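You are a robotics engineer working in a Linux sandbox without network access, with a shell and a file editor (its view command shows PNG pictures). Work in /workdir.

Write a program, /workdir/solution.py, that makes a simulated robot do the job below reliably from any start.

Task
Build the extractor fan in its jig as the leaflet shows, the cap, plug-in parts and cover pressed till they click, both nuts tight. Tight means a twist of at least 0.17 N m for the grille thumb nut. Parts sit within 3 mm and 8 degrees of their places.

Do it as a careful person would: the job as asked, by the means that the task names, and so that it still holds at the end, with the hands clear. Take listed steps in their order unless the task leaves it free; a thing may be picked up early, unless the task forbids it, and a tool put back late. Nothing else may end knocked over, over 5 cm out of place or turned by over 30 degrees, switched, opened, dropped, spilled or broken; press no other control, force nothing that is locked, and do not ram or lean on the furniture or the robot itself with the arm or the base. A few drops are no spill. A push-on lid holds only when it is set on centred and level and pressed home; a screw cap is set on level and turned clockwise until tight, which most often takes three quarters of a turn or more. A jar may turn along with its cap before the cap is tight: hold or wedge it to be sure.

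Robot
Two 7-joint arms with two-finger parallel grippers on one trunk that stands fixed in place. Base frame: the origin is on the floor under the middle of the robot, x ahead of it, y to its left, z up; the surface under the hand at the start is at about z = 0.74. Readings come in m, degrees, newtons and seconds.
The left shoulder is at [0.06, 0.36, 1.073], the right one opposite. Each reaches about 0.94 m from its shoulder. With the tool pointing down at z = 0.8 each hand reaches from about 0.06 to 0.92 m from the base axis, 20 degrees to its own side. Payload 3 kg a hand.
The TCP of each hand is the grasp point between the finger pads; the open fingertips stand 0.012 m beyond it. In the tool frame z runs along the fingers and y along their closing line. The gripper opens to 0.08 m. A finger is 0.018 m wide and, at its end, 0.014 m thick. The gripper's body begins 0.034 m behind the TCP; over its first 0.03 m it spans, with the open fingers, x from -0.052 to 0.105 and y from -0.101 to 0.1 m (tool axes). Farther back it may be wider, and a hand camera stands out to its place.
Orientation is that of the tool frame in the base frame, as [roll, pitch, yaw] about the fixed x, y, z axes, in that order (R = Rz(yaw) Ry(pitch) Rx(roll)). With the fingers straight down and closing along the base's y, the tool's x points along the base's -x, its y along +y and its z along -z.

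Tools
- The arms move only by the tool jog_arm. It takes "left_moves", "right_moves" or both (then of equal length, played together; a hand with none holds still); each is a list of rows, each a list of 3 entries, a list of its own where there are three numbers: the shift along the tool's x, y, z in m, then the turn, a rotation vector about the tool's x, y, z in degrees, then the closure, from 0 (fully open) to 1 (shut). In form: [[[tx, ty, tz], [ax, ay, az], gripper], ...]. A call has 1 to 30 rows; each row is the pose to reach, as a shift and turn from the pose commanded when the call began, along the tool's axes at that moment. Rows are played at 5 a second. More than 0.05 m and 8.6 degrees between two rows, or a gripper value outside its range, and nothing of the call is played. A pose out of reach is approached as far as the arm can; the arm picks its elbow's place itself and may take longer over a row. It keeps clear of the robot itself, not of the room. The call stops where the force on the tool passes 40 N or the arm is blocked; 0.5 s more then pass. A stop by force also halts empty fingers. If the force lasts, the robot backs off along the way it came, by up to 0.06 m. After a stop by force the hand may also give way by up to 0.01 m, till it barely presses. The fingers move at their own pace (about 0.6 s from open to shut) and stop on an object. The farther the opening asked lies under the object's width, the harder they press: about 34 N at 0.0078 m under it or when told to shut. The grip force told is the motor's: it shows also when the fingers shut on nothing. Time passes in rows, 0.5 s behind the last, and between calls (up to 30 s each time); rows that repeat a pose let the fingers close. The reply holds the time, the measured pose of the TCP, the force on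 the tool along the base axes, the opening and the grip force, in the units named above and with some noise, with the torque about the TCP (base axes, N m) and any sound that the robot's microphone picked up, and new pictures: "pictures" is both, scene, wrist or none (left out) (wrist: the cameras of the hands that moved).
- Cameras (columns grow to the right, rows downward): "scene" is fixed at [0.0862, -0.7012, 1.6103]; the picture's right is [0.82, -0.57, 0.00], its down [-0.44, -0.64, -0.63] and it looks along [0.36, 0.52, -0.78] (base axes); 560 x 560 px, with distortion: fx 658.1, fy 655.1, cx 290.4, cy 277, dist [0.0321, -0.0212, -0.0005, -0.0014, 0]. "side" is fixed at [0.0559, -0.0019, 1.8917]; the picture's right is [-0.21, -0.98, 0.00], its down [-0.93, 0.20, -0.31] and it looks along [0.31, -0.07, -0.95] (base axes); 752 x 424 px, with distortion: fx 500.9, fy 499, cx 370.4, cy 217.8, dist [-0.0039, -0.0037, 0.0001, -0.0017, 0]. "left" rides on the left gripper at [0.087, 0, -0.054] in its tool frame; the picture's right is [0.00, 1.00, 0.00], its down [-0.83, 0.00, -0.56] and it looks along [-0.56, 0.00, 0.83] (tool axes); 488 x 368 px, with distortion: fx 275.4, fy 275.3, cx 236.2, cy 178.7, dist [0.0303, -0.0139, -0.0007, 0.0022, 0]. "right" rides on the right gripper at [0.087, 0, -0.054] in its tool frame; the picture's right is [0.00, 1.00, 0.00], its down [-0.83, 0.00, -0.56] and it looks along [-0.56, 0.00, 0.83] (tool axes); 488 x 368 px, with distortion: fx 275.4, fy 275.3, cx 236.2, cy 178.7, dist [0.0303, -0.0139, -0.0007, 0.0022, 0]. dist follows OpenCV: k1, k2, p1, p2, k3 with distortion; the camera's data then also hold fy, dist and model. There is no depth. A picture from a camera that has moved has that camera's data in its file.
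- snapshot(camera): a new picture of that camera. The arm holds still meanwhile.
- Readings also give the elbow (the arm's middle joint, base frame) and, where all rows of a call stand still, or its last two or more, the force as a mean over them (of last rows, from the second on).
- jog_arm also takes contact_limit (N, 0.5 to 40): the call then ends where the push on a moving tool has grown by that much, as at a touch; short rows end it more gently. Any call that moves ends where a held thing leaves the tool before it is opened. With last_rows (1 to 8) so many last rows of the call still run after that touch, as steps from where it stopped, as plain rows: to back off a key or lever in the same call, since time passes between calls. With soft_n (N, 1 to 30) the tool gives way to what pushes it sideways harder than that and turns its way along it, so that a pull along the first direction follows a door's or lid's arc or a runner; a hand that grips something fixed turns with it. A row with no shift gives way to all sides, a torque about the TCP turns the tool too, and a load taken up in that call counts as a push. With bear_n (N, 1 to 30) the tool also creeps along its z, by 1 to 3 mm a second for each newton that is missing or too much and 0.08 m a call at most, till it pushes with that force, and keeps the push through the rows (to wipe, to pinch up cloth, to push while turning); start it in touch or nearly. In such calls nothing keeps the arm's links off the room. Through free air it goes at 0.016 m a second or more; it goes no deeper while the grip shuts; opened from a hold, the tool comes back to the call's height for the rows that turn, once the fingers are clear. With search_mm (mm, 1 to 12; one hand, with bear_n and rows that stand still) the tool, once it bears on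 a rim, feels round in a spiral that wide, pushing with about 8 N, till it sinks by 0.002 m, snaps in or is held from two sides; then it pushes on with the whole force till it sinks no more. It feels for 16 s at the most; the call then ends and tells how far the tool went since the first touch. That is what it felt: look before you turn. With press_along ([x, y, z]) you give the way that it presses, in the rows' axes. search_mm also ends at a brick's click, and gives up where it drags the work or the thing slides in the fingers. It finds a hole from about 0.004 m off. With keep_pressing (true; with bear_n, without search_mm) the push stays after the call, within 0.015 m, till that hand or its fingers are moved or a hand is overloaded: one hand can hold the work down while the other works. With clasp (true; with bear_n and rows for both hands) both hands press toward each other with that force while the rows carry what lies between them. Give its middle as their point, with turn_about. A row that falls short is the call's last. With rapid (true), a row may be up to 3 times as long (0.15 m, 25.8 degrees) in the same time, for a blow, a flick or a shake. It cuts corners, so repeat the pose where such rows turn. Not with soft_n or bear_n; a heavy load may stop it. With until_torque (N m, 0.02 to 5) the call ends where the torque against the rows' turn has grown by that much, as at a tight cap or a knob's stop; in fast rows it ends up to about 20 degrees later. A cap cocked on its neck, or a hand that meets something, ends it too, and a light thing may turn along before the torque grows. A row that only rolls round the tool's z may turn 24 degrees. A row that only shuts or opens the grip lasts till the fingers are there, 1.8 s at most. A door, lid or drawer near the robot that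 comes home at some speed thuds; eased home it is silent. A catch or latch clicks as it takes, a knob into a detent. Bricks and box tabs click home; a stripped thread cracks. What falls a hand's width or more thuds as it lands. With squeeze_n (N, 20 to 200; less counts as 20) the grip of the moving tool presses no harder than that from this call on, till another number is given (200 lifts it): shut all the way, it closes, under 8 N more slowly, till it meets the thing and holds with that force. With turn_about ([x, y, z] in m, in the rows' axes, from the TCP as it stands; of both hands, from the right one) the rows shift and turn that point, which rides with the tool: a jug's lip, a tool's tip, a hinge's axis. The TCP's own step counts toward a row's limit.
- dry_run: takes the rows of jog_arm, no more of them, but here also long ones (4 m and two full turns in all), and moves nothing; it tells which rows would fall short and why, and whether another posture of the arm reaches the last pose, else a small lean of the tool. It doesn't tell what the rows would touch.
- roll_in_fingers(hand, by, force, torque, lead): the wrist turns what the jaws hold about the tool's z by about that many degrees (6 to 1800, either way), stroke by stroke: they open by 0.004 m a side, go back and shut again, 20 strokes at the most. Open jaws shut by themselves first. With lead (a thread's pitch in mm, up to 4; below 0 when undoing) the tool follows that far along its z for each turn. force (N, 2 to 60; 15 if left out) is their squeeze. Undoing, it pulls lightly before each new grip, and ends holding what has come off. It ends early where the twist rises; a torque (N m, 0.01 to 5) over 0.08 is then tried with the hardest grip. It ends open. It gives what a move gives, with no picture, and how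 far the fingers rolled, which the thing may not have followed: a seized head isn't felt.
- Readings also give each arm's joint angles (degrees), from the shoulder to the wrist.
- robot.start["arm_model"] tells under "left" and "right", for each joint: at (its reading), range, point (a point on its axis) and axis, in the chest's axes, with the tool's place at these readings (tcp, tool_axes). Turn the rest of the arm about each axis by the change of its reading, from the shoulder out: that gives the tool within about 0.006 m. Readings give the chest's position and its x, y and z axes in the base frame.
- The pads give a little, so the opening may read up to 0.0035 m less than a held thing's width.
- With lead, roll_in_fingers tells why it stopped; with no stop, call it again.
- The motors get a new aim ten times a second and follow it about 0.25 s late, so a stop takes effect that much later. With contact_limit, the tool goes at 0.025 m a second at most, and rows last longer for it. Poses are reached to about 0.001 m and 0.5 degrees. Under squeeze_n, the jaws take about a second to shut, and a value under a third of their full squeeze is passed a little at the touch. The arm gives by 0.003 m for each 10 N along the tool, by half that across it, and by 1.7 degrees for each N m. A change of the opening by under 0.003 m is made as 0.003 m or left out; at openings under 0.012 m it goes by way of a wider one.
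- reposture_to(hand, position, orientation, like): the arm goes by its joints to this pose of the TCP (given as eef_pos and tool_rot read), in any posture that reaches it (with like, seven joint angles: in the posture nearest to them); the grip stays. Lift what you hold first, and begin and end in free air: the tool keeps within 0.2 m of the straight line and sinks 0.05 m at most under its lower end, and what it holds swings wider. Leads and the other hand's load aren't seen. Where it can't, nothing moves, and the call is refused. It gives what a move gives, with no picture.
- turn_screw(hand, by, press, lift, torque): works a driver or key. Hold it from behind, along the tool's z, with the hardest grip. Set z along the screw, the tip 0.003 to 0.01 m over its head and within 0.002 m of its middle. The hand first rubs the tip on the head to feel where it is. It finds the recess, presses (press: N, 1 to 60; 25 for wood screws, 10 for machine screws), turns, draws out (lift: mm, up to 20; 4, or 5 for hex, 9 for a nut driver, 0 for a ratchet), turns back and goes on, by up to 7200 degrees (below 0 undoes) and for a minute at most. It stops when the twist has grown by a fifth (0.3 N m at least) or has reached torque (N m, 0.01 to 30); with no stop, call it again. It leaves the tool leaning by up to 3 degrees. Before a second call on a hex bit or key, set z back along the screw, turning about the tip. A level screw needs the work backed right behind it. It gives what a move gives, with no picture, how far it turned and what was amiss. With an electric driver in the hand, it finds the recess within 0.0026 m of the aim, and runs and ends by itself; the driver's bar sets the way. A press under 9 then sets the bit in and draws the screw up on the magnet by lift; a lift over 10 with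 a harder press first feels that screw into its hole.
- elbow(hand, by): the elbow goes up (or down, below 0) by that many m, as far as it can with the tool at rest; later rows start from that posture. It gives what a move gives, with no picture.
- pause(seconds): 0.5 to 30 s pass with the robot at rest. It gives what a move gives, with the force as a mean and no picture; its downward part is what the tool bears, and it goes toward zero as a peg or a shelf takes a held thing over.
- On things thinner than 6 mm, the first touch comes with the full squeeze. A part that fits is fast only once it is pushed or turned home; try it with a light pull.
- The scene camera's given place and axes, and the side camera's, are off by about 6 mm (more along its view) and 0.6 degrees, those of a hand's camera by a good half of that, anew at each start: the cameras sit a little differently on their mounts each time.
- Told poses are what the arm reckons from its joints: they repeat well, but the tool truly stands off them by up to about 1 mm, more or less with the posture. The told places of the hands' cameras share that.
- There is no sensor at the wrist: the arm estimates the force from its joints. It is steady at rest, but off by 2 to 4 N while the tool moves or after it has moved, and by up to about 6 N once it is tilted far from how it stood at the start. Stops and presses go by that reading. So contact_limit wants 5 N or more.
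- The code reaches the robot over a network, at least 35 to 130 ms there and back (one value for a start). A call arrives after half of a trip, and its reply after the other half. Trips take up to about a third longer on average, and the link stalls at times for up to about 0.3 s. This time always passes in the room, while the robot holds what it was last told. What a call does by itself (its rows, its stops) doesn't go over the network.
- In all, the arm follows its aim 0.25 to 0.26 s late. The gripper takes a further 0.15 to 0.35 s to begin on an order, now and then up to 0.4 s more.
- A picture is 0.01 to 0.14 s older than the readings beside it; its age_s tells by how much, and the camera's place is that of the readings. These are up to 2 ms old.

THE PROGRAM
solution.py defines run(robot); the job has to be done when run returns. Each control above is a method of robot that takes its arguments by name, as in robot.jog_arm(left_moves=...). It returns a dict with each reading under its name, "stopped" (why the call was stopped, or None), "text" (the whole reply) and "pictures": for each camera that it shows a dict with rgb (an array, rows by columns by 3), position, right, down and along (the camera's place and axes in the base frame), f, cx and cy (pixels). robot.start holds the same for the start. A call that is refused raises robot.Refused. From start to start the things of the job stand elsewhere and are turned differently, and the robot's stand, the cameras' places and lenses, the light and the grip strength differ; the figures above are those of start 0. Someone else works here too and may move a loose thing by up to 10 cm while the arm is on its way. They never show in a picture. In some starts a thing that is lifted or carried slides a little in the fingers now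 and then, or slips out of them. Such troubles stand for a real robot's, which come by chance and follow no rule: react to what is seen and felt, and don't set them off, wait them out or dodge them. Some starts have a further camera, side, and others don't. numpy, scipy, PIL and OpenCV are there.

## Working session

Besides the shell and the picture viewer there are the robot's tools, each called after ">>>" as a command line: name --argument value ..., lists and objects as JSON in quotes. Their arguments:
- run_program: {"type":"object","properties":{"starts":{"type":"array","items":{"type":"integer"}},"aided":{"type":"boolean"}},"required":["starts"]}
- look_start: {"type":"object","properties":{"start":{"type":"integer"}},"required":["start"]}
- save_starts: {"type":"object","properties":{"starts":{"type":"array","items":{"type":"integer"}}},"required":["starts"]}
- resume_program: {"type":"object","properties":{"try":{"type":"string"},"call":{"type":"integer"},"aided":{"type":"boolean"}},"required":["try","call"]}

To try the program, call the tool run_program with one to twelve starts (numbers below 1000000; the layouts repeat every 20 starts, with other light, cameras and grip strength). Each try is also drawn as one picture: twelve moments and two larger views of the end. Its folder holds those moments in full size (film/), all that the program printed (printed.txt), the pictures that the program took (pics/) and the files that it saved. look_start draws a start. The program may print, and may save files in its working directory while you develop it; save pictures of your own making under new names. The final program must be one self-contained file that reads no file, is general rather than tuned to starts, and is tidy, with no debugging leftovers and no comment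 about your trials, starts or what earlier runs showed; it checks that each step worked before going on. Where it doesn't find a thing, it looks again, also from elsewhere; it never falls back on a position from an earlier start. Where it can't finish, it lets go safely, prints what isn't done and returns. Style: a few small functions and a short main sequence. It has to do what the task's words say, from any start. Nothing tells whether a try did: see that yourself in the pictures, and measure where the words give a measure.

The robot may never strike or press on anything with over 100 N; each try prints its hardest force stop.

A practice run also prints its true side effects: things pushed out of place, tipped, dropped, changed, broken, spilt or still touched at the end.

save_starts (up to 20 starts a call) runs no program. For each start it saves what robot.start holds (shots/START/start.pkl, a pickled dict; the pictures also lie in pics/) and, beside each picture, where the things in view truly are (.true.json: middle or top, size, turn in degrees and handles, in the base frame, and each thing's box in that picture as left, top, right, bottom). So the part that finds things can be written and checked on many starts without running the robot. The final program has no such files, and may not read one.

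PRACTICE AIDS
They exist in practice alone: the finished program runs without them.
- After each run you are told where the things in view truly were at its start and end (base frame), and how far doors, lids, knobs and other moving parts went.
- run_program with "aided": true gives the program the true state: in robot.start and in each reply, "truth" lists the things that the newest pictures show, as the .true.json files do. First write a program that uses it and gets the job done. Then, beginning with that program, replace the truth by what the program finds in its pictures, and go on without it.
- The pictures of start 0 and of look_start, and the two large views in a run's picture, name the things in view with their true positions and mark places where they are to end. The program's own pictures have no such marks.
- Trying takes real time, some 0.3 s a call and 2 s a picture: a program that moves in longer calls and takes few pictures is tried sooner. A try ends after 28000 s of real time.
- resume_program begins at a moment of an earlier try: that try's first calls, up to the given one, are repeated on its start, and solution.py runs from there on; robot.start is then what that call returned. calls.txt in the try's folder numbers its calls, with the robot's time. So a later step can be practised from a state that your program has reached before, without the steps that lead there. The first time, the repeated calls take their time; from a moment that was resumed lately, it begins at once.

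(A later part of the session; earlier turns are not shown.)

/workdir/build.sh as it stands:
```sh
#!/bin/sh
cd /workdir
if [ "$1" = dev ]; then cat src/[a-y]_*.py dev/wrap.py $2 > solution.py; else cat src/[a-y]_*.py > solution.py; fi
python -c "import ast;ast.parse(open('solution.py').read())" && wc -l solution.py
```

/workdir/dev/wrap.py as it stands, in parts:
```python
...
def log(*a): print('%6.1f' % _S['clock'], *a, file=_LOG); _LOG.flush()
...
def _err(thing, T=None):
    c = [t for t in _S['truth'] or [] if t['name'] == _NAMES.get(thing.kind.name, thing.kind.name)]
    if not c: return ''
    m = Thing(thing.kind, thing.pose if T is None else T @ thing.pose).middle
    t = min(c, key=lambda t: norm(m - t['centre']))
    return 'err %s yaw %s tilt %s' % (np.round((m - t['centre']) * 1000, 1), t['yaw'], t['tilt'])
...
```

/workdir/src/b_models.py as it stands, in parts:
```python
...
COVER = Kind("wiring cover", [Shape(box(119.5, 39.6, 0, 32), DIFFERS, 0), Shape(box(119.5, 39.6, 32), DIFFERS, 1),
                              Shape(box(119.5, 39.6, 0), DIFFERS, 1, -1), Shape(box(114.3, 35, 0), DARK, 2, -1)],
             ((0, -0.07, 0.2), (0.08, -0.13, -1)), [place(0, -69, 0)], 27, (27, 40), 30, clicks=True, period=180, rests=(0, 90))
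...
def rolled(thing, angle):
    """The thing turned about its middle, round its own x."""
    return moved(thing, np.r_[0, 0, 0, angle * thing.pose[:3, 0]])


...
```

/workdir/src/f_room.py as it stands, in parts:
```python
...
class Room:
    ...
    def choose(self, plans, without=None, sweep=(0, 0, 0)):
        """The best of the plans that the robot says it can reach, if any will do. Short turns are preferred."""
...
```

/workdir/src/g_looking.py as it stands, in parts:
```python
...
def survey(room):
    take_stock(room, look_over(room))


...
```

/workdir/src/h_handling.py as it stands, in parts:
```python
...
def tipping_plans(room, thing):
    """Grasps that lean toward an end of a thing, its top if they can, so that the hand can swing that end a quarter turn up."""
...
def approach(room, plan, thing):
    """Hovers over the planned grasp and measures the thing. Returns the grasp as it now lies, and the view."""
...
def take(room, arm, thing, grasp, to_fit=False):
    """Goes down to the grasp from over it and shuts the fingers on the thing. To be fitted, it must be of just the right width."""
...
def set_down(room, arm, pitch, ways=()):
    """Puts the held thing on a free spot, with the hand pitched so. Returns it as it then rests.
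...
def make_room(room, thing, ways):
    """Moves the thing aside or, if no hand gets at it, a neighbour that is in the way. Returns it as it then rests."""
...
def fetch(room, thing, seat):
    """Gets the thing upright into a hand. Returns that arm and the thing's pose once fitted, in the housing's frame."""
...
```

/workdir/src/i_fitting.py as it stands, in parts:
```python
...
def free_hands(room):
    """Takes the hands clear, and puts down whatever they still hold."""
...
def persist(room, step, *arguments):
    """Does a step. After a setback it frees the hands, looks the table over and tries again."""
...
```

>>> resume_program --try "033_start165" --call 489 --aided true

```text
start 165: the program ran to its end; ended at 1144 s after 157 calls; force stops 0; side effects: none; picture: runs/034_start165/film.png
truly, at the start (base frame, m): fan motor middle [0.347, 0.196, 0.775], turned 166.0 degrees; fan impeller middle [0.543, 0.338, 0.753], turned -30.0 degrees; capacitor middle [0.335, -0.047, 0.753], turned -106.0 degrees; grille spacer middle [0.513, -0.201, 0.755], turned -70.0 degrees; grille spacer middle [0.662, -0.031, 0.755], turned 10.0 degrees; fan grille middle [0.715, 0.358, 0.749], turned 10.0 degrees; shaft cap middle [0.484, 0.244, 0.747], turned 167.0 degrees; timer module middle [0.363, 0.025, 0.748], turned 13.0 degrees; damp sensor middle [0.404, -0.364, 0.748], turned 58.0 degrees; terminal block middle [0.56, -0.258, 0.747], turned 83.0 degrees; wiring cover middle [0.513, -0.379, 0.756], turned 168.0 degrees; grille thumb nut middle [0.367, -0.096, 0.747], turned -145.0 degrees; grille thumb nut middle [0.44, -0.14, 0.747], turned 137.0 degrees; fan housing middle [0.495, 0.05, 0.807], turned -90.0 degrees; extractor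 fan leaflet middle [0.802, -0.023, 0.873], turned -91.0 degrees
truly, at the end (base frame, m): fan motor middle [0.496, 0.076, 0.797], turned 151.0 degrees; fan impeller middle [0.496, 0.075, 0.81], turned -58.0 degrees; capacitor middle [0.509, -0.019, 0.826], turned -103.0 degrees; grille spacer middle [0.549, -0.186, 0.747], turned -76.0 degrees; grille spacer middle [0.662, -0.031, 0.755], turned 10.0 degrees; fan grille middle [0.715, 0.358, 0.749], turned 10.0 degrees; shaft cap middle [0.496, 0.076, 0.83], turned 90.0 degrees; timer module middle [0.45, -0.019, 0.825], turned -90.0 degrees; damp sensor middle [0.479, -0.019, 0.825], turned 91.0 degrees; terminal block middle [0.54, -0.019, 0.825], turned 90.0 degrees; wiring cover middle [0.495, -0.019, 0.829], turned 90.0 degrees; grille thumb nut middle [0.367, -0.096, 0.747], turned -145.0 degrees; grille thumb nut middle [0.44, -0.14, 0.747], turned 137.0 degrees
```

```bash
cd /workdir && grep -vE "^ *[0-9.]+    \." runs/034_start165/log.txt | cut -c1-220; cat runs/034_start165/printed.txt
```

```text
 940.1 CAL right 12 (array([-0.84, -1.46,  0.  ,  0.  ,  0.  , -0.02,  2.09, -0.67,  0.69,  0.01, -0.34,  0.04]), array([0.88, 0.  ])) [494.16  49.54 813.  ]
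 940.1 CAL left 12 (array([ 0.42, -1.09,  0.  ,  0.  ,  0.  , -0.1 , -2.27, -1.28, -8.58, -0.08,  0.38, -0.01]), array([0.9, 0. ])) [494.58  48.45 813.  ]
 950.4 PLAN look_round_housing 1 left [462.13  42.73 942.47] twist -87 pitch 30 ease 1.00 bonus 0.00 
 965.8 PLAN look_round_housing 1 left [512.26  66.13 925.  ] twist -57 pitch -0 ease 1.00 bonus 0.00 
 976.9 PLAN look_round_housing 1 left [494.58 101.59 914.71] twist -14 pitch -15 ease 1.00 bonus 0.00 
 986.5 PLAN look_round_housing 1 left [476.91  66.13 925.  ] twist 35 pitch -0 ease 1.00 bonus 0.00 
 996.1 PLAN look_round_housing 1 left [469.58  48.45 925.  ] twist 82 pitch -0 ease 1.00 bonus 0.00 
1006.7 PLAN look_round_housing 1 left [478.51  29.3  925.  ] twist 133 pitch -0 ease 0.62 bonus 0.00 
1011.2 CAL left 18 (array([ 0.02,  0.59,  0.  ,  0.  ,  0.  ,  0.04, -0.27, -0.42, -0.33, -0.03,  0.07,  0.03]), array([0.84, 0.  ])) [494.6   49.04 813.  ]
1016.9 PLAN look_round_housing 1 right [462.15  54.77 942.47] twist 79 pitch 30 ease 1.00 bonus 0.00 
1024.3 PLAN look_round_housing 1 right [512.28  31.37 925.  ] twist 49 pitch -0 ease 1.00 bonus 0.00 
1027.7 PLAN look_round_housing 1 right [494.6   -4.09 914.71] twist 6 pitch -15 ease 1.00 bonus 0.00 
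1030.9 PLAN look_round_housing 1 right [476.93  31.37 925.  ] twist -43 pitch -0 ease 1.00 bonus 0.00 
1034.1 PLAN look_round_housing 1 right [469.6   49.04 925.  ] twist -90 pitch -0 ease 1.00 bonus 0.00 
1037.1 PLAN look_round_housing 1 right [478.53  68.19 925.  ] twist -141 pitch -0 ease 0.41 bonus 0.00 
1040.2 CAL right 18 (array([-0.31,  0.99,  0.  ,  0.  ,  0.  , -0.1 ,  0.22, -0.66, -0.47, -0.08, -0.02,  0.09]), array([0.82, 0.  ])) [494.29  50.03 813.  ]
1040.2 STOCK 6 clutter [] [('grille', 0.715, 0.357, 1), ('wiring cover', 0.459, -0.269, 1), ('thumb nut', 0.367, -0.095, 1), ('spacer', 0.55, -0.186, 0), ('thumb nut', 0.44, -0.14, 1), ('spacer', 0.662, -0.032, 1)]
1040.2 PART wiring cover
1040.2 PLAN fetch 8 right [ 458.94 -268.7   767.  ] twist 42 pitch -0 ease 0.96 bonus -0.02 then ease 1.00 twist 97
1052.4 SIGHT v025 wiring cover like 0.75 n 4 hits [0.61 0.61] up -1 moved [-0.04  0.08] err [-0.1  0.4  0. ] yaw 10.0 tilt 180
1052.4 PLAN fetch 4 right [ 468.02 -319.56  764.  ] twist 49 pitch -30 ease 1.00 bonus 0.00 
1055.2 SIGHT v026 wiring cover like 0.77 n 4 hits [0.81 0.81] up -1 moved [ 0.55 -1.58] err [ 0.5 -1.2  0. ] yaw 10.0 tilt 180
1061.1 GRIP v027 wiring cover [-1.46  0.05  0.18] hit 0.99 err [-0.1 -0.   0.7] yaw 10.0 tilt 180
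1061.1 PLAN set_down 542 right [ 527.92 -318.59  853.85] twist 40 pitch 58 ease 1.00 bonus 3.29 
1072.3 PLAN fetch 2 right [ 528.3  -332.01  851.5 ] twist 42 pitch -30 ease 1.00 bonus 0.00 
1076.8 SIGHT v028 wiring cover like 0.86 n 4 hits [0.83 0.82] up -0 moved [-0.16  2.55] err [ 0.1  1.5 -0.2] yaw 0.0 tilt 90
1082.7 GRIP v029 wiring cover [-2.02  0.24 -0.28] hit 0.91 err [0.  3.3 0.8] yaw 0.0 tilt 90
1082.7 PLAN set_down 243 right [ 502.9  -280.23  769.99] twist 65 pitch 58 ease 1.00 bonus 0.00 
1094.3 PLAN fetch 8 right [ 527.54 -324.03  767.  ] twist -109 pitch 0 ease 1.00 bonus -0.00 then ease 1.00 twist -83
1104.2 SIGHT v030 wiring cover like 0.67 n 4 hits [0.87 0.88] up 1 moved [-0.05 -0.64] err [-0.5  0.3  0. ] yaw 31.0 tilt 0
1109.5 GRIP v031 wiring cover [ 0.03 -0.02 -0.19] hit 0.67 err [0.5 0.4 0. ] yaw 31.0 tilt 0
1114.8 HAND v032 wiring cover housing [ 0.14 -0.2   0.   -0.05] held [ 0.    0.16 -0.08  0.    0.    0.17] hits 0.97 0.83 err [0.2 0.2 0.1] yaw 90.0 tilt 0
1139.3 HOME wiring cover clicked True
```

>>> resume_program --try "033_start152" --call 553 --aided true

```text
start 152: the program ran to its end; ended at 1363 s after 191 calls; force stops 1, the hardest at 40 N; side effects: none; picture: runs/035_start152/film.png
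truly, at the start (base frame, m): fan motor middle [0.457, 0.115, 0.775], turned 130.0 degrees; fan impeller middle [0.454, 0.273, 0.753], turned -109.0 degrees; capacitor middle [0.357, -0.262, 0.753], turned -64.0 degrees; grille spacer middle [0.478, -0.303, 0.755], turned -93.0 degrees; grille spacer middle [0.633, -0.45, 0.755], turned 99.0 degrees; fan grille middle [0.619, 0.243, 0.749], turned 172.0 degrees; shaft cap middle [0.671, -0.018, 0.747], turned -52.0 degrees; timer module middle [0.397, -0.019, 0.748], turned 92.0 degrees; damp sensor middle [0.415, -0.234, 0.748], turned -139.0 degrees; terminal block middle [0.479, -0.238, 0.747], turned 53.0 degrees; wiring cover middle [0.724, -0.268, 0.756], turned -88.0 degrees; grille thumb nut middle [0.552, -0.217, 0.747], turned 116.0 degrees; grille thumb nut middle [0.436, -0.385, 0.747], turned 30.0 degrees; fan housing middle [0.545, -0.05, 0.807], turned -90.0 degrees; extractor fan leaflet middle [0.822, 0.045, 0.873], turned -91.0 degrees
truly, at the end (base frame, m): fan motor middle [0.545, -0.025, 0.797], turned 165.0 degrees; fan impeller middle [0.545, -0.025, 0.81], turned -135.0 degrees; capacitor middle [0.56, -0.119, 0.826], turned -54.0 degrees; grille spacer middle [0.478, -0.303, 0.755], turned -93.0 degrees; grille spacer middle [0.633, -0.45, 0.755], turned 99.0 degrees; fan grille middle [0.619, 0.243, 0.749], turned 172.0 degrees; shaft cap middle [0.545, -0.025, 0.83], turned -50.0 degrees; timer module middle [0.501, -0.12, 0.825], turned 90.0 degrees; damp sensor middle [0.53, -0.119, 0.825], turned 90.0 degrees; terminal block middle [0.591, -0.119, 0.825], turned 91.0 degrees; wiring cover middle [0.546, -0.119, 0.829], turned -90.0 degrees; grille thumb nut middle [0.552,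 -0.217, 0.747], turned 116.0 degrees; grille thumb nut middle [0.436, -0.385, 0.747], turned 30.0 degrees
Trying again: the wiring cover slipped out of the fingers.
```

```bash
cd /workdir && grep -vE "^ *[0-9.]+    \.|look_round|CAL" runs/035_start152/log.txt | cut -c1-200; grep -E "stopped" runs/035_start152/log.txt | cut -c1-260
```

```text
1166.5 STOCK 6 clutter [] [('grille', 0.619, 0.243, 1), ('wiring cover', 0.653, -0.303, 1), ('thumb nut', 0.552, -0.219, 1), ('thumb nut', 0.436, -0.387, 1), ('spacer', 0.634, -0.452, 1), ('spacer', 0
1166.5 PART wiring cover
1166.5 PLAN fetch 8 right [ 653.1  -303.13  767.  ] twist -26 pitch -0 ease 1.00 bonus -0.00 then ease 1.00 twist -71
1178.9 SIGHT v025 wiring cover like 0.89 n 4 hits [0.99 0.98] up -1 moved [-0.06  0.47] err [-1.  -0.7  0. ] yaw 115.0 tilt 180
1178.9 PLAN fetch 4 right [ 605.99 -324.21  764.  ] twist -24 pitch -30 ease 1.00 bonus 0.00 
1182.7 SIGHT v026 wiring cover like 0.87 n 4 hits [0.8 0.8] up -1 moved [-1.45 -0.69] err [-2.4 -1.4  0. ] yaw 115.0 tilt 180
1188.8 GRIP v027 wiring cover [-0.95 -0.29  0.85] hit 0.92 err [-1.3 -1.8  0.5] yaw 115.0 tilt 180
1188.8 PLAN set_down 512 right [ 580.41 -344.43  852.84] twist -17 pitch 58 ease 1.00 bonus 3.28 
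1200.6 PLAN fetch 2 right [ 568.74 -351.75  851.5 ] twist -16 pitch -30 ease 1.00 bonus 0.00 
1205.7 SIGHT v028 wiring cover like 0.88 n 4 hits [0.74 0.74] up -0 moved [0.84 0.54] err [-0.5 -0.3 -0.2] yaw 120.0 tilt 90
1211.9 GRIP v029 wiring cover [-1.57  0.09  0.43] hit 0.9 err [0.8 0.5 0.6] yaw 120.0 tilt 90
1211.9 PLAN set_down 185 right [ 528.24 -417.36  768.74] twist 52 pitch 58 ease 1.00 bonus -0.03 
1225.2 PLAN fetch 8 right [ 527.98 -466.94  767.  ] twist 57 pitch -0 ease 1.00 bonus -0.02 then ease 1.00 twist 109
1229.5 SIGHT v030 wiring cover like 0.49 n 16 hits [0.94 0.94] up 1 moved [-0.42 -3.11] err [-0.4 -0.1  0. ] yaw 179.0 tilt 0
1239.3 GRIP v031 wiring cover [-0.09 -0.02  0.52] hit 0.63 err [0. 0. 0.] yaw 180.0 tilt 0
1242.6 SETBACK Setback the wiring cover slipped out of the fingers
1299.9 STOCK 6 clutter [[0.65, -0.05]] [('grille', 0.619, 0.243, 1), ('wiring cover', 0.553, -0.346, 1), ('thumb nut', 0.436, -0.386, 1), ('thumb nut', 0.552, -0.219, 1), ('spacer', 0.633, -0.452, 1),
1299.9 PART wiring cover
1315.9 PLAN fetch 8 right [ 552.79 -346.18  767.  ] twist -96 pitch -0 ease 1.00 bonus -0.00 then ease 1.00 twist -71
1319.6 SIGHT v044 wiring cover like 0.64 n 16 hits [0.57 0.56] up 1 moved [-0.15  0.7 ] err [-0.4 -0.5 -0. ] yaw -140.0 tilt 0
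1330.1 GRIP v045 wiring cover [-0.01 -0.14 -0.35] hit 0.59 err [ 0.5  0.4 -0. ] yaw -140.0 tilt 0
1335.4 HAND v046 wiring cover housing [-0.04  0.21  0.    0.03] held [ 0.   -0.06 -0.3   0.    0.    0.27] hits 1.0 0.56 err [-0.3  0.1  0.1] yaw -91.0 tilt 0
1358.8 HOME wiring cover clicked True
1198.0    . r feel<set_down<fetch          [ 580.2 -344.2  854.2] [179.9, -58.1, -149.8] w40.0 F [-0.6, -1.4, 1.3] miss [-0.2  0.2  6.4] q [ 14  47  -6  85 -15 103 -18] stopped in row 9 (right hand): the force on the tool changed by as much as was asked; the c
1222.6    . r feel<set_down<fetch          [ 528.3 -416.7  766.5] [179.9, -58.3, -90.0] w40.0 F [-1.7, -0.4, 2.9] miss [0.1 0.7 2.8] q [ 12  35  -2 127 -69  62 -20] stopped in row 11 (right hand): the force on the tool changed by as much as was asked; the comm
1242.6    . r follow<route<set_in          [ 567.4 -306.9  887.7] [180.0, 0.0, -46.0] w14.8 F [-0.4, -1.2, 1.8] miss [  22.2 -187.    -0.1] q [ -27   13   32  135  -12   34 -119] heard: thud | stopped in row 7 (right hand): the held thing left the tool; the co
1339.5    . r feel<set_in                  [ 545.3 -119.5  840.6] [-179.9, -0.2, -179.9] w39.2 F [-0.5, -0.1, 1.4] miss [ 0.4 -0.   5.5] q [ -3  24  28 128 -21  32  41] stopped in row 12 (right hand): the force on the tool changed by as much as was asked; the 
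1353.4    . r feel<press_home<press_home   [ 544.5 -118.8  857. ] [-179.9, 0.0, -179.9] w0.0 F [-1.5, -0.7, 2.3] miss [-0.6  0.9  4. ] q [ -3  22  29 129 -19  34  39] stopped in row 5 (right hand): the force on the tool changed by as much as was asked; the com
```

```bash
cd /workdir && cat dev/d33.py; for r in 024 025 026 027 028 029 030 031 032 033; do python dev/d33.py $r 2>/dev/null; done | cut -c1-150 | sort -k3 | head -80
```

```text
# in-hand changes between grip and seat (truth), and slips
import sys,glob,re,collections,numpy as np
Y=collections.defaultdict(list)
for a in sys.argv[1:]:
  for f in sorted(glob.glob('runs/%s*/log.txt'%a)):
    g=None; L=open(f).read().split('\n'); last=None
    for i,l in enumerate(L):
        m=re.search(r'\. [lr] (\S+) +\[(.*?)\] \[(.*?)\] w(\S+)',l)
        if m: last=(m.group(1),np.array(m.group(2).split(),float),np.array(m.group(3).split(','),float),float(l.split()[0]))
        m=re.search(r'GRIP v\d+ (.*?) \[.*err \[(.*?)\] yaw (\S+) tilt (\S+)',l)
        if m: g=(m.group(1),float(m.group(3))-last[2][2],last)
        m=re.search(r'HAND v\d+ (.*?) housing.*held \[(.*?)\] hits \S+ (\S+) err \[(.*?)\] yaw (\S+) tilt (\S+)',l)
        if m and g and g[0]==m.group(1):
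            d=(float(m.group(5))-last[2][2]-g[1]+180)%360-180
            Y[g[0]].append((d,float(m.group(6)),float(m.group(3)))); g=None
        if 'SETBACK' in l and 'slipped' in l:
            name=re.search(r'the (.*) slipped',l).group(1)
            st=next((x for x in L[i:] if 'STOCK' in x),'')
            c=[np.array([float(u),float(v)]) for u,v in re.findall(r"\('%s', (\S+), (\S+), "%name,st)]
            d=min([np.linalg.norm(x-last[1][:2]/1e3) for x in c],default=-1)
            print(f[5:8],f[14:17],'%-14s'%name,'%-26s'%last[0],'t+%.1f'%(last[3]-g[2][3] if g else -1),'at',last[1].round(),'from grip %.0f'%(np.linalg.norm((last[1]-g[2][1])[:2]) if g else -1),'pitch %.0f'%last[2][1],'landed %.0f mm off'%(d*1e3))
for k,v in Y.items():
    v=np.array(v); print('%-15s'%k,len(v),'yaw change',np.percentile(v[:,0],[0,10,50,90,100]).round(0),'tilt max',np.sort(v[:,1])[-3:],'hits',np.percentile(v[:,2],[0,10,50]).round(2))
shaft cap       10 yaw change [-0. -0.  0.  0.  1.] tilt max [0. 0. 0.] hits [0.48 0.52 0.66]
shaft cap       11 yaw change [-3. -1.  0.  0.  1.] tilt max [0. 0. 1.] hits [0.53 0.53 0.64]
shaft cap       12 yaw change [-2. -1. -0.  8. 19.] tilt max [0. 0. 0.] hits [0.52 0.58 0.71]
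shaft cap       13 yaw change [-4. -0.  0.  1.  3.] tilt max [0. 0. 1.] hits [0.3  0.44 0.56]
thumb nut       14 yaw change [-0. -0.  0.  1.  1.] tilt max [0. 0. 0.] hits [0.83 0.83 0.92]
thumb nut       16 yaw change [-1. -0.  0.  1.  1.] tilt max [0. 0. 2.] hits [0.46 0.74 0.9 ]
thumb nut       18 yaw change [-0. -0.  0.  1.  1.] tilt max [0. 0. 0.] hits [0.46 0.58 0.82]
thumb nut       20 yaw change [-1. -0.  0.  1.  1.] tilt max [0. 0. 0.] hits [0.5  0.67 0.85]
thumb nut       22 yaw change [-1. -0.  0.  1. 12.] tilt max [0. 0. 0.] hits [0.56 0.71 0.81]
shaft cap       4 yaw change [-0. -0. -0.  0.  1.] tilt max [0. 0. 0.] hits [0.36 0.41 0.56]
thumb nut       6 yaw change [-1. -0.  0.  0.  0.] tilt max [  0.   0. 180.] hits [0.52 0.7  0.9 ]
shaft cap       8 yaw change [-45. -14.   0.   1.   1.] tilt max [ 90.  90. 180.] hits [0.42 0.48 0.58]
damp sensor     11 yaw change [-0. -0.  0.  0.  1.] tilt max [0. 0. 0.] hits [0.48 0.8  1.  ]
damp sensor     11 yaw change [-0. -0.  0.  0.  1.] tilt max [0. 0. 1.] hits [0.5  0.56 0.94]
damp sensor     11 yaw change [-1. -0.  0.  0.  1.] tilt max [0. 0. 0.] hits [0.44 0.77 0.95]
damp sensor     4 yaw change [-0. -0.  0.  0.  0.] tilt max [0. 0. 0.] hits [0.75 0.79 0.89]
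damp sensor     8 yaw change [-0. -0.  0.  1.  1.] tilt max [0. 0. 1.] hits [0.64 0.7  1.  ]
damp sensor     8 yaw change [-1. -1.  0.  1.  1.] tilt max [0. 0. 0.] hits [0.68 0.73 0.88]
damp sensor     9 yaw change [-1. -1.  0.  0.  0.] tilt max [0. 0. 1.] hits [0.67 0.78 0.88]
wiring cover    1 yaw change [-0. -0. -0. -0. -0.] tilt max [0.] hits [0.74 0.74 0.74]
wiring cover    10 yaw change [-0. -0.  0.  0.  0.] tilt max [0. 0. 0.] hits [0.61 0.65 0.76]
timer module    11 yaw change [-0. -0.  0.  0.  1.] tilt max [0. 0. 0.] hits [0.36 0.39 0.62]
timer module    11 yaw change [-0. -0.  0.  1.  1.] tilt max [0. 0. 0.] hits [0.81 0.87 0.91]
wiring cover    11 yaw change [-1. -1.  0.  1.  1.] tilt max [0. 0. 0.] hits [0.46 0.47 0.69]
timer module    12 yaw change [-1. -0. -0.  0.  1.] tilt max [0. 0. 0.] hits [0.37 0.45 0.92]
wiring cover    23 yaw change [-1. -0.  0.  0.  1.] tilt max [180. 180. 180.] hits [0.5  0.54 0.69]
wiring cover    3 yaw change [-1. -1.  0.  1.  1.] tilt max [0. 0. 0.] hits [0.77 0.78 0.83]
timer module    4 yaw change [-0. -0.  0.  0.  0.] tilt max [0. 0. 0.] hits [0.67 0.69 0.82]
timer module    8 yaw change [-0. -0.  0.  1.  1.] tilt max [0. 0. 0.] hits [0.68 0.72 0.9 ]
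wiring cover    8 yaw change [-0. -0.  0.  1.  1.] tilt max [0. 0. 0.] hits [0.73 0.75 0.78]
timer module    8 yaw change [-0. -0.  0.  1.  1.] tilt max [0. 0. 0.] hits [0.83 0.84 0.94]
wiring cover    8 yaw change [-1. -1.  0.  1.  1.] tilt max [0. 0. 0.] hits [0.78 0.79 0.88]
timer module    8 yaw change [0. 0. 0. 0. 0.] tilt max [0. 0. 0.] hits [0.67 0.73 0.9 ]
terminal block  11 yaw change [-0. -0.  0.  0.  1.] tilt max [0. 0. 0.] hits [0.52 0.57 0.91]
terminal block  11 yaw change [-0. -0.  0.  1.  1.] tilt max [0. 0. 0.] hits [0.55 0.55 0.93]
terminal block  11 yaw change [-0. -0. -0.  0.  0.] tilt max [0. 0. 0.] hits [0.68 0.81 0.93]
terminal block  3 yaw change [-1. -1. -0. -0.  0.] tilt max [0. 0. 0.] hits [0.76 0.79 0.91]
terminal block  8 yaw change [-0. -0.  0.  1.  1.] tilt max [0. 0. 0.] hits [0.58 0.59 0.86]
terminal block  8 yaw change [-0. -0. -0.  0.  0.] tilt max [0. 0. 0.] hits [0.87 0.88 0.89]
terminal block  8 yaw change [-1. -1. -0.  1.  1.] tilt max [0. 0. 0.] hits [0.51 0.65 0.96]
032 149 capacitor      follow<route<set_in        t+4.4 at [ 610. -119.  883.] from grip 455 pitch -0 landed 70 mm off
030 147 capacitor      follow<route<set_in        t+7.5 at [486. -89. 884.] from grip 311 pitch 0 landed 72 mm off
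031 149 damp sensor    follow<go<route            t+1.5 at [ 655. -399.  811.] from grip 0 pitch 30 landed 4 mm off
027 124 damp sensor    follow<route<set_down      t+3.8 at [ 646. -340.  812.] from grip 2 pitch 0 landed 73 mm off
033 152 damp sensor    follow<route<set_down      t+4.3 at [ 529. -468.  811.] from grip 8 pitch -17 landed 70 mm off
031 151 damp sensor    follow<route<set_down      t+4.4 at [ 518. -352.  862.] from grip 212 pitch 0 landed 73 mm off
027 124 damp sensor    follow<route<set_down      t+4.9 at [ 692. -333.  812.] from grip 14 pitch 0 landed 55 mm off
030 139 damp sensor    follow<route<set_down      t+7.7 at [510. 280. 894.] from grip 575 pitch -14 landed -1000 mm off
033 168 damp sensor    follow<route<set_in        t+3.0 at [452. -95. 866.] from grip 98 pitch -0 landed 38 mm off
031 149 damp sensor    follow<route<set_in        t+3.5 at [ 579. -120.  866.] from grip 284 pitch 0 landed 125 mm off
031 149 damp sensor    follow<route<set_in        t+3.7 at [ 579. -119.  866.] from grip 330 pitch 0 landed 89 mm off
030 143 grille         follow<go<route            t+1.4 at [531. 387. 888.] from grip 1 pitch 0 landed 1 mm off
031 149 impeller       follow<go<route            t+1.5 at [452. 118. 912.] from grip 1 pitch 0 landed 25 mm off
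026 110 impeller       go<route<set_in            t+1.4 at [400. 183. 905.] from grip 0 pitch 0 landed 1 mm off
026 110 impeller       go<route<set_in            t+1.5 at [408. 187. 906.] from grip 1 pitch 0 landed 9 mm off
033 164 motor          follow<go<route            t+1.2 at [479. 142. 894.] from grip 0 pitch 0 landed 2 mm off
031 159 motor          follow<go<route            t+1.3 at [685. 223. 895.] from grip 1 pitch 0 landed 4 mm off
026 118 motor          go<route<set_in            t+1.5 at [425. 259. 940.] from grip 1 pitch 0 landed 12 mm off
027 124 spacer         follow<route<set_in        t+3.1 at [634. -53. 917.] from grip 128 pitch 0 landed 36 mm off
028 129 terminal block follow<go<route            t+2.0 at [ 690. -211.  802.] from grip 1 pitch 10 landed 1 mm off
028 129 terminal block follow<route<set_down      t+5.0 at [ 649. -270.  875.] from grip 354 pitch -0 landed 71 mm off
030 143 terminal block follow<route<set_down      t+9.6 at [633. 521. 852.] from grip 598 pitch -20 landed 69 mm off
033 165 terminal block follow<route<set_in        t+2.9 at [ 657. -268.  895.] from grip 129 pitch 0 landed 49 mm off
024 31/ thumb nut      go<route<set_in            t+1.4 at [ 539. -270.  882.] from grip 0 pitch -0 landed 34 mm off
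028 132 timer module   follow<route<set_down      t+4.2 at [ 486. -568.  812.] from grip 4 pitch 0 landed 100 mm off
030 147 timer module   follow<route<set_down      t+4.4 at [321. 114. 811.] from grip 69 pitch -0 landed 51 mm off
030 147 timer module   follow<route<set_down      t+6.4 at [322. 148. 811.] from grip 81 pitch 0 landed 54 mm off
033 165 timer module   follow<route<set_in        t+3.4 at [ 532. -100.  881.] from grip 297 pitch 0 landed 65 mm off
033 165 wiring cover   follow<go<route            t+1.3 at [ 505. -444.  887.] from grip 0 pitch 0 landed 26 mm off
033 152 wiring cover   follow<route<set_in        t+2.6 at [ 604. -155.  887.] from grip 164 pitch -0 landed 156 mm off
033 165 wiring cover   follow<route<set_in        t+3.4 at [ 538. -190.  887.] from grip 191 pitch 0 landed 111 mm off
026 118 wiring cover   go<route<set_in            t+1.3 at [ 428. -335.  885.] from grip 1 pitch -0 landed 7 mm off
026 114 wiring cover   go<route<set_in            t+3.8 at [ 504. -150.  888.] from grip 200 pitch 0 landed 27 mm off
impeller        4 yaw change [-0. -0.  0.  0.  0.] tilt max [0. 0. 0.] hits [0.6  0.64 0.8 ]
motor           12 yaw change [-0. -0.  0.  0.  1.] tilt max [0. 0. 0.] hits [0.52 0.59 0.62]
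impeller        12 yaw change [-0. -0.  0.  0.  1.] tilt max [0. 0. 0.] hits [0.57 0.63 0.77]
capacitor       10 yaw change [-0. -0.  0.  0.  1.] tilt max [0. 1. 1.] hits [0.71 0.73 0.82]
impeller        12 yaw change [-0. -0.  0.  0.  2.] tilt max [0. 0. 0.] hits [0.53 0.6  0.7 ]
spacer          16 yaw change [-0. -0.  0.  1.  1.] tilt max [  1.   1. 180.] hits [0.67 0.75 0.95]
impeller        12 yaw change [-0. -0.  0.  1.  1.] tilt max [0. 0. 0.] hits [0.45 0.55 0.65]
```

```bash
cd /workdir && cat > dev/x7.py <<'EOF'


# ======== injection: the cover on its edge, then on its end ========
def _tip(room, thing, way):
    plan = room.choose(tipping_plans(room, rolled(thing, way)), thing)
    if not plan:
        thing = make_room(room, thing, [way]); plan = room.choose(tipping_plans(room, rolled(thing, way)), thing)
    plan = plan._replace(opening=0.055)
    grasp, _ = approach(room, plan, thing)
    take(room, plan.arm, thing, grasp)
    return set_down(room, plan.arm, 58, [0, 90])

def _fetch(room):
    arm, fitted = fetch(room, [t for t in room.loose if t.kind is COVER][0], COVER.seats[0])
    log('FETCHED', _err(arm.held, arm.pose))
    return set_down(room, arm, 0)

def run(robot):
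    room = Room(robot)
    try:
        persist(room, first_survey)
        thing = persist(room, _fetch)
        _tip(room, _tip(room, thing, 0), 90); free_hands(room); log('INJECTED edge'); survey(room)
        thing = persist(room, _fetch)
        _tip(room, thing, 0); free_hands(room); log('INJECTED end'); survey(room)
        persist(room, _fetch); free_hands(room)
    except Exception: log('CRASH', _tb.format_exc()); raise
EOF
./build.sh dev dev/x7.py
```

```text
1530 solution.py
```

>>> run_program --starts '[1,2,3,4]' --aided true

```text
start 1: the program ran to its end; ended at 553 s after 299 calls; force stops 0; side effects: none; picture: runs/036_start1/film.png
truly, at the start (base frame, m): fan motor middle [0.448, 0.178, 0.775], turned 66.0 degrees; fan impeller middle [0.514, 0.332, 0.753], turned -25.0 degrees; capacitor middle [0.52, -0.308, 0.753], turned 145.0 degrees; grille spacer middle [0.399, -0.235, 0.755], turned -48.0 degrees; grille spacer middle [0.551, -0.237, 0.755], turned -151.0 degrees; fan grille middle [0.772, 0.249, 0.749], turned 28.0 degrees; shaft cap middle [0.581, 0.216, 0.747], turned -22.0 degrees; timer module middle [0.403, 0.055, 0.748], turned -4.0 degrees; damp sensor middle [0.723, -0.296, 0.748], turned 66.0 degrees; terminal block middle [0.595, -0.257, 0.747], turned 62.0 degrees; wiring cover middle [0.739, -0.013, 0.756], turned -160.0 degrees; grille thumb nut middle [0.433, -0.096, 0.747], turned -106.0 degrees; grille thumb nut middle [0.611, -0.203, 0.747], turned -39.0 degrees; fan housing middle [0.595, -0.05, 0.807], turned -90.0 degrees
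truly, at the end (base frame, m): fan motor middle [0.448, 0.178, 0.775], turned 66.0 degrees; fan impeller middle [0.514, 0.332, 0.753], turned -25.0 degrees; capacitor middle [0.52, -0.308, 0.753], turned 145.0 degrees; grille spacer middle [0.399, -0.235, 0.755], turned -48.0 degrees; grille spacer middle [0.551, -0.237, 0.755], turned -151.0 degrees; fan grille middle [0.772, 0.249, 0.749], turned 28.0 degrees; shaft cap middle [0.581, 0.216, 0.747], turned -22.0 degrees; timer module middle [0.403, 0.055, 0.748], turned -4.0 degrees; damp sensor middle [0.723, -0.296, 0.748], turned 66.0 degrees; terminal block middle [0.595, -0.257, 0.747], turned 62.0 degrees; wiring cover middle [0.6, 0.443, 0.756], turned 180.0 degrees; grille thumb nut middle [0.433, -0.096, 0.747], turned -106.0 degrees; grille thumb nut middle [0.611, -0.203, 0.747], turned -39.0 degrees

start 2: the program ran to its end; ended at 496 s after 277 calls; force stops 0; side effects: none; picture: runs/036_start2/film.png
truly, at the start (base frame, m): fan motor middle [0.339, 0.156, 0.775], turned -42.0 degrees; fan impeller middle [0.355, 0.336, 0.753], turned -21.0 degrees; capacitor middle [0.452, -0.122, 0.753], turned 130.0 degrees; grille spacer middle [0.378, -0.091, 0.755], turned -44.0 degrees; grille spacer middle [0.447, -0.33, 0.755], turned -22.0 degrees; fan grille middle [0.501, 0.283, 0.749], turned -175.0 degrees; shaft cap middle [0.682, -0.057, 0.747], turned -164.0 degrees; timer module middle [0.299, -0.262, 0.748], turned 79.0 degrees; damp sensor middle [0.409, -0.166, 0.748], turned 107.0 degrees; terminal block middle [0.353, 0.056, 0.747], turned -30.0 degrees; wiring cover middle [0.615, -0.158, 0.756], turned -10.0 degrees; grille thumb nut middle [0.527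, -0.113, 0.747], turned -5.0 degrees; grille thumb nut middle [0.327, -0.176, 0.747], turned 168.0 degrees; fan housing middle [0.495, 0.05, 0.807], turned -90.0 degrees; extractor fan leaflet middle [0.829, 0.083, 0.873], turned -90.0 degrees
truly, at the end (base frame, m): fan motor middle [0.339, 0.156, 0.775], turned -42.0 degrees; fan impeller middle [0.355, 0.336, 0.753], turned -21.0 degrees; capacitor middle [0.452, -0.122, 0.753], turned 130.0 degrees; grille spacer middle [0.378, -0.091, 0.755], turned -44.0 degrees; grille spacer middle [0.447, -0.33, 0.755], turned -22.0 degrees; fan grille middle [0.501, 0.283, 0.749], turned -175.0 degrees; shaft cap middle [0.682, -0.057, 0.747], turned -164.0 degrees; timer module middle [0.299, -0.262, 0.748], turned 79.0 degrees; damp sensor middle [0.409, -0.166, 0.748], turned 107.0 degrees; terminal block middle [0.353, 0.056, 0.747], turned -30.0 degrees; wiring cover middle [0.552, 0.492, 0.756], turned -150.0 degrees; grille thumb nut middle [0.527, -0.113, 0.747], turned -5.0 degrees; grille thumb nut middle [0.327, -0.176, 0.747], turned 168.0 degrees

start 3: the program crashed; ended at 205 s after 116 calls; force stops 0; side effects: none; picture: runs/036_start3/film.png
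truly, at the start (base frame, m): fan motor middle [0.321, -0.015, 0.775], turned 95.0 degrees; fan impeller middle [0.294, 0.433, 0.753], turned 19.0 degrees; capacitor middle [0.557, -0.041, 0.753], turned 53.0 degrees; grille spacer middle [0.302, 0.088, 0.755], turned 26.0 degrees; grille spacer middle [0.274, 0.041, 0.755], turned 104.0 degrees; fan grille middle [0.53, 0.386, 0.749], turned -99.0 degrees; shaft cap middle [0.586, 0.188, 0.747], turned 42.0 degrees; timer module middle [0.374, -0.177, 0.748], turned 136.0 degrees; damp sensor middle [0.431, -0.243, 0.748], turned 73.0 degrees; terminal block middle [0.512, -0.056, 0.747], turned 61.0 degrees; wiring cover middle [0.483, -0.152, 0.756], turned -98.0 degrees; grille thumb nut middle [0.394, -0.084, 0.747], turned 98.0 degrees; grille thumb nut middle [0.62, 0.019, 0.747], turned 100.0 degrees; fan housing middle [0.445, 0.1, 0.807], turned -90.0 degrees; extractor fan leaflet middle [0.757, -0.003, 0.873], turned -88.0 degrees
truly, at the end (base frame, m): fan motor middle [0.321, -0.015, 0.775], turned 95.0 degrees; fan impeller middle [0.294, 0.433, 0.753], turned 19.0 degrees; capacitor middle [0.557, -0.041, 0.753], turned 53.0 degrees; grille spacer middle [0.302, 0.088, 0.755], turned 26.0 degrees; grille spacer middle [0.274, 0.041, 0.755], turned 104.0 degrees; fan grille middle [0.53, 0.386, 0.749], turned -99.0 degrees; shaft cap middle [0.586, 0.188, 0.747], turned 42.0 degrees; timer module middle [0.374, -0.177, 0.748], turned 136.0 degrees; damp sensor middle [0.431, -0.243, 0.748], turned 73.0 degrees; terminal block middle [0.512, -0.056, 0.747], turned 61.0 degrees; wiring cover middle [0.55, -0.179, 0.756], turned -90.0 degrees; grille thumb nut middle [0.394, -0.084, 0.747],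 turned 98.0 degrees; grille thumb nut middle [0.62, 0.019, 0.747], turned 100.0 degrees; extractor fan leaflet middle [0.757, -0.003, 0.873], turned -88.0 degrees; fan housing middle [0.445, 0.1, 0.807], turned -90.0 degrees
Traceback (most recent call last):
  File "solution.py", line 1526, in run
    _tip(room, _tip(room, thing, 0), 90); free_hands(room); log('INJECTED edge'); survey(room)
               ~~~~^^^^^^^^^^^^^^^^
  File "solution.py", line 1511, in _tip
    plan = plan._replace(opening=0.055)
           ^^^^^^^^^^^^^
AttributeError: 'NoneType' object has no attribute '_replace'

start 4: the program ran to its end; ended at 495 s after 280 calls; force stops 0; side effects: none; picture: runs/036_start4/film.png
truly, at the start (base frame, m): fan motor middle [0.48, 0.142, 0.775], turned 40.0 degrees; fan impeller middle [0.472, 0.285, 0.753], turned 157.0 degrees; capacitor middle [0.778, -0.139, 0.753], turned 149.0 degrees; grille spacer middle [0.62, -0.18, 0.755], turned -180.0 degrees; grille spacer middle [0.522, -0.053, 0.755], turned -108.0 degrees; fan grille middle [0.548, 0.494, 0.749], turned -114.0 degrees; shaft cap middle [0.623, 0.288, 0.747], turned -159.0 degrees; timer module middle [0.46, -0.107, 0.748], turned 26.0 degrees; damp sensor middle [0.722, -0.172, 0.748], turned -60.0 degrees; terminal block middle [0.653, -0.218, 0.747], turned -10.0 degrees; wiring cover middle [0.64, -0.095, 0.756], turned -40.0 degrees; grille thumb nut middle [0.739, -0.077, 0.747], turned -10.0 degrees; grille thumb nut middle [0.459, -0.044, 0.747], turned 29.0 degrees; fan housing middle [0.645, 0.1, 0.807], turned -90.0 degrees
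truly, at the end (base frame, m): fan motor middle [0.48, 0.142, 0.775], turned 40.0 degrees; fan impeller middle [0.472, 0.285, 0.753], turned 157.0 degrees; capacitor middle [0.778, -0.139, 0.753], turned 149.0 degrees; grille spacer middle [0.62, -0.18, 0.755], turned -180.0 degrees; grille spacer middle [0.522, -0.053, 0.755], turned -108.0 degrees; fan grille middle [0.548, 0.494, 0.749], turned -114.0 degrees; shaft cap middle [0.623, 0.288, 0.747], turned -159.0 degrees; timer module middle [0.46, -0.107, 0.748], turned 26.0 degrees; damp sensor middle [0.722, -0.172, 0.748], turned -60.0 degrees; terminal block middle [0.653, -0.218, 0.747], turned -10.0 degrees; wiring cover middle [0.577, -0.372, 0.756], turned 30.0 degrees; grille thumb nut middle [0.739, -0.077, 0.747], turned -10.0 degrees; grille thumb nut middle [0.459, -0.044, 0.747], turned 29.0 degrees
```

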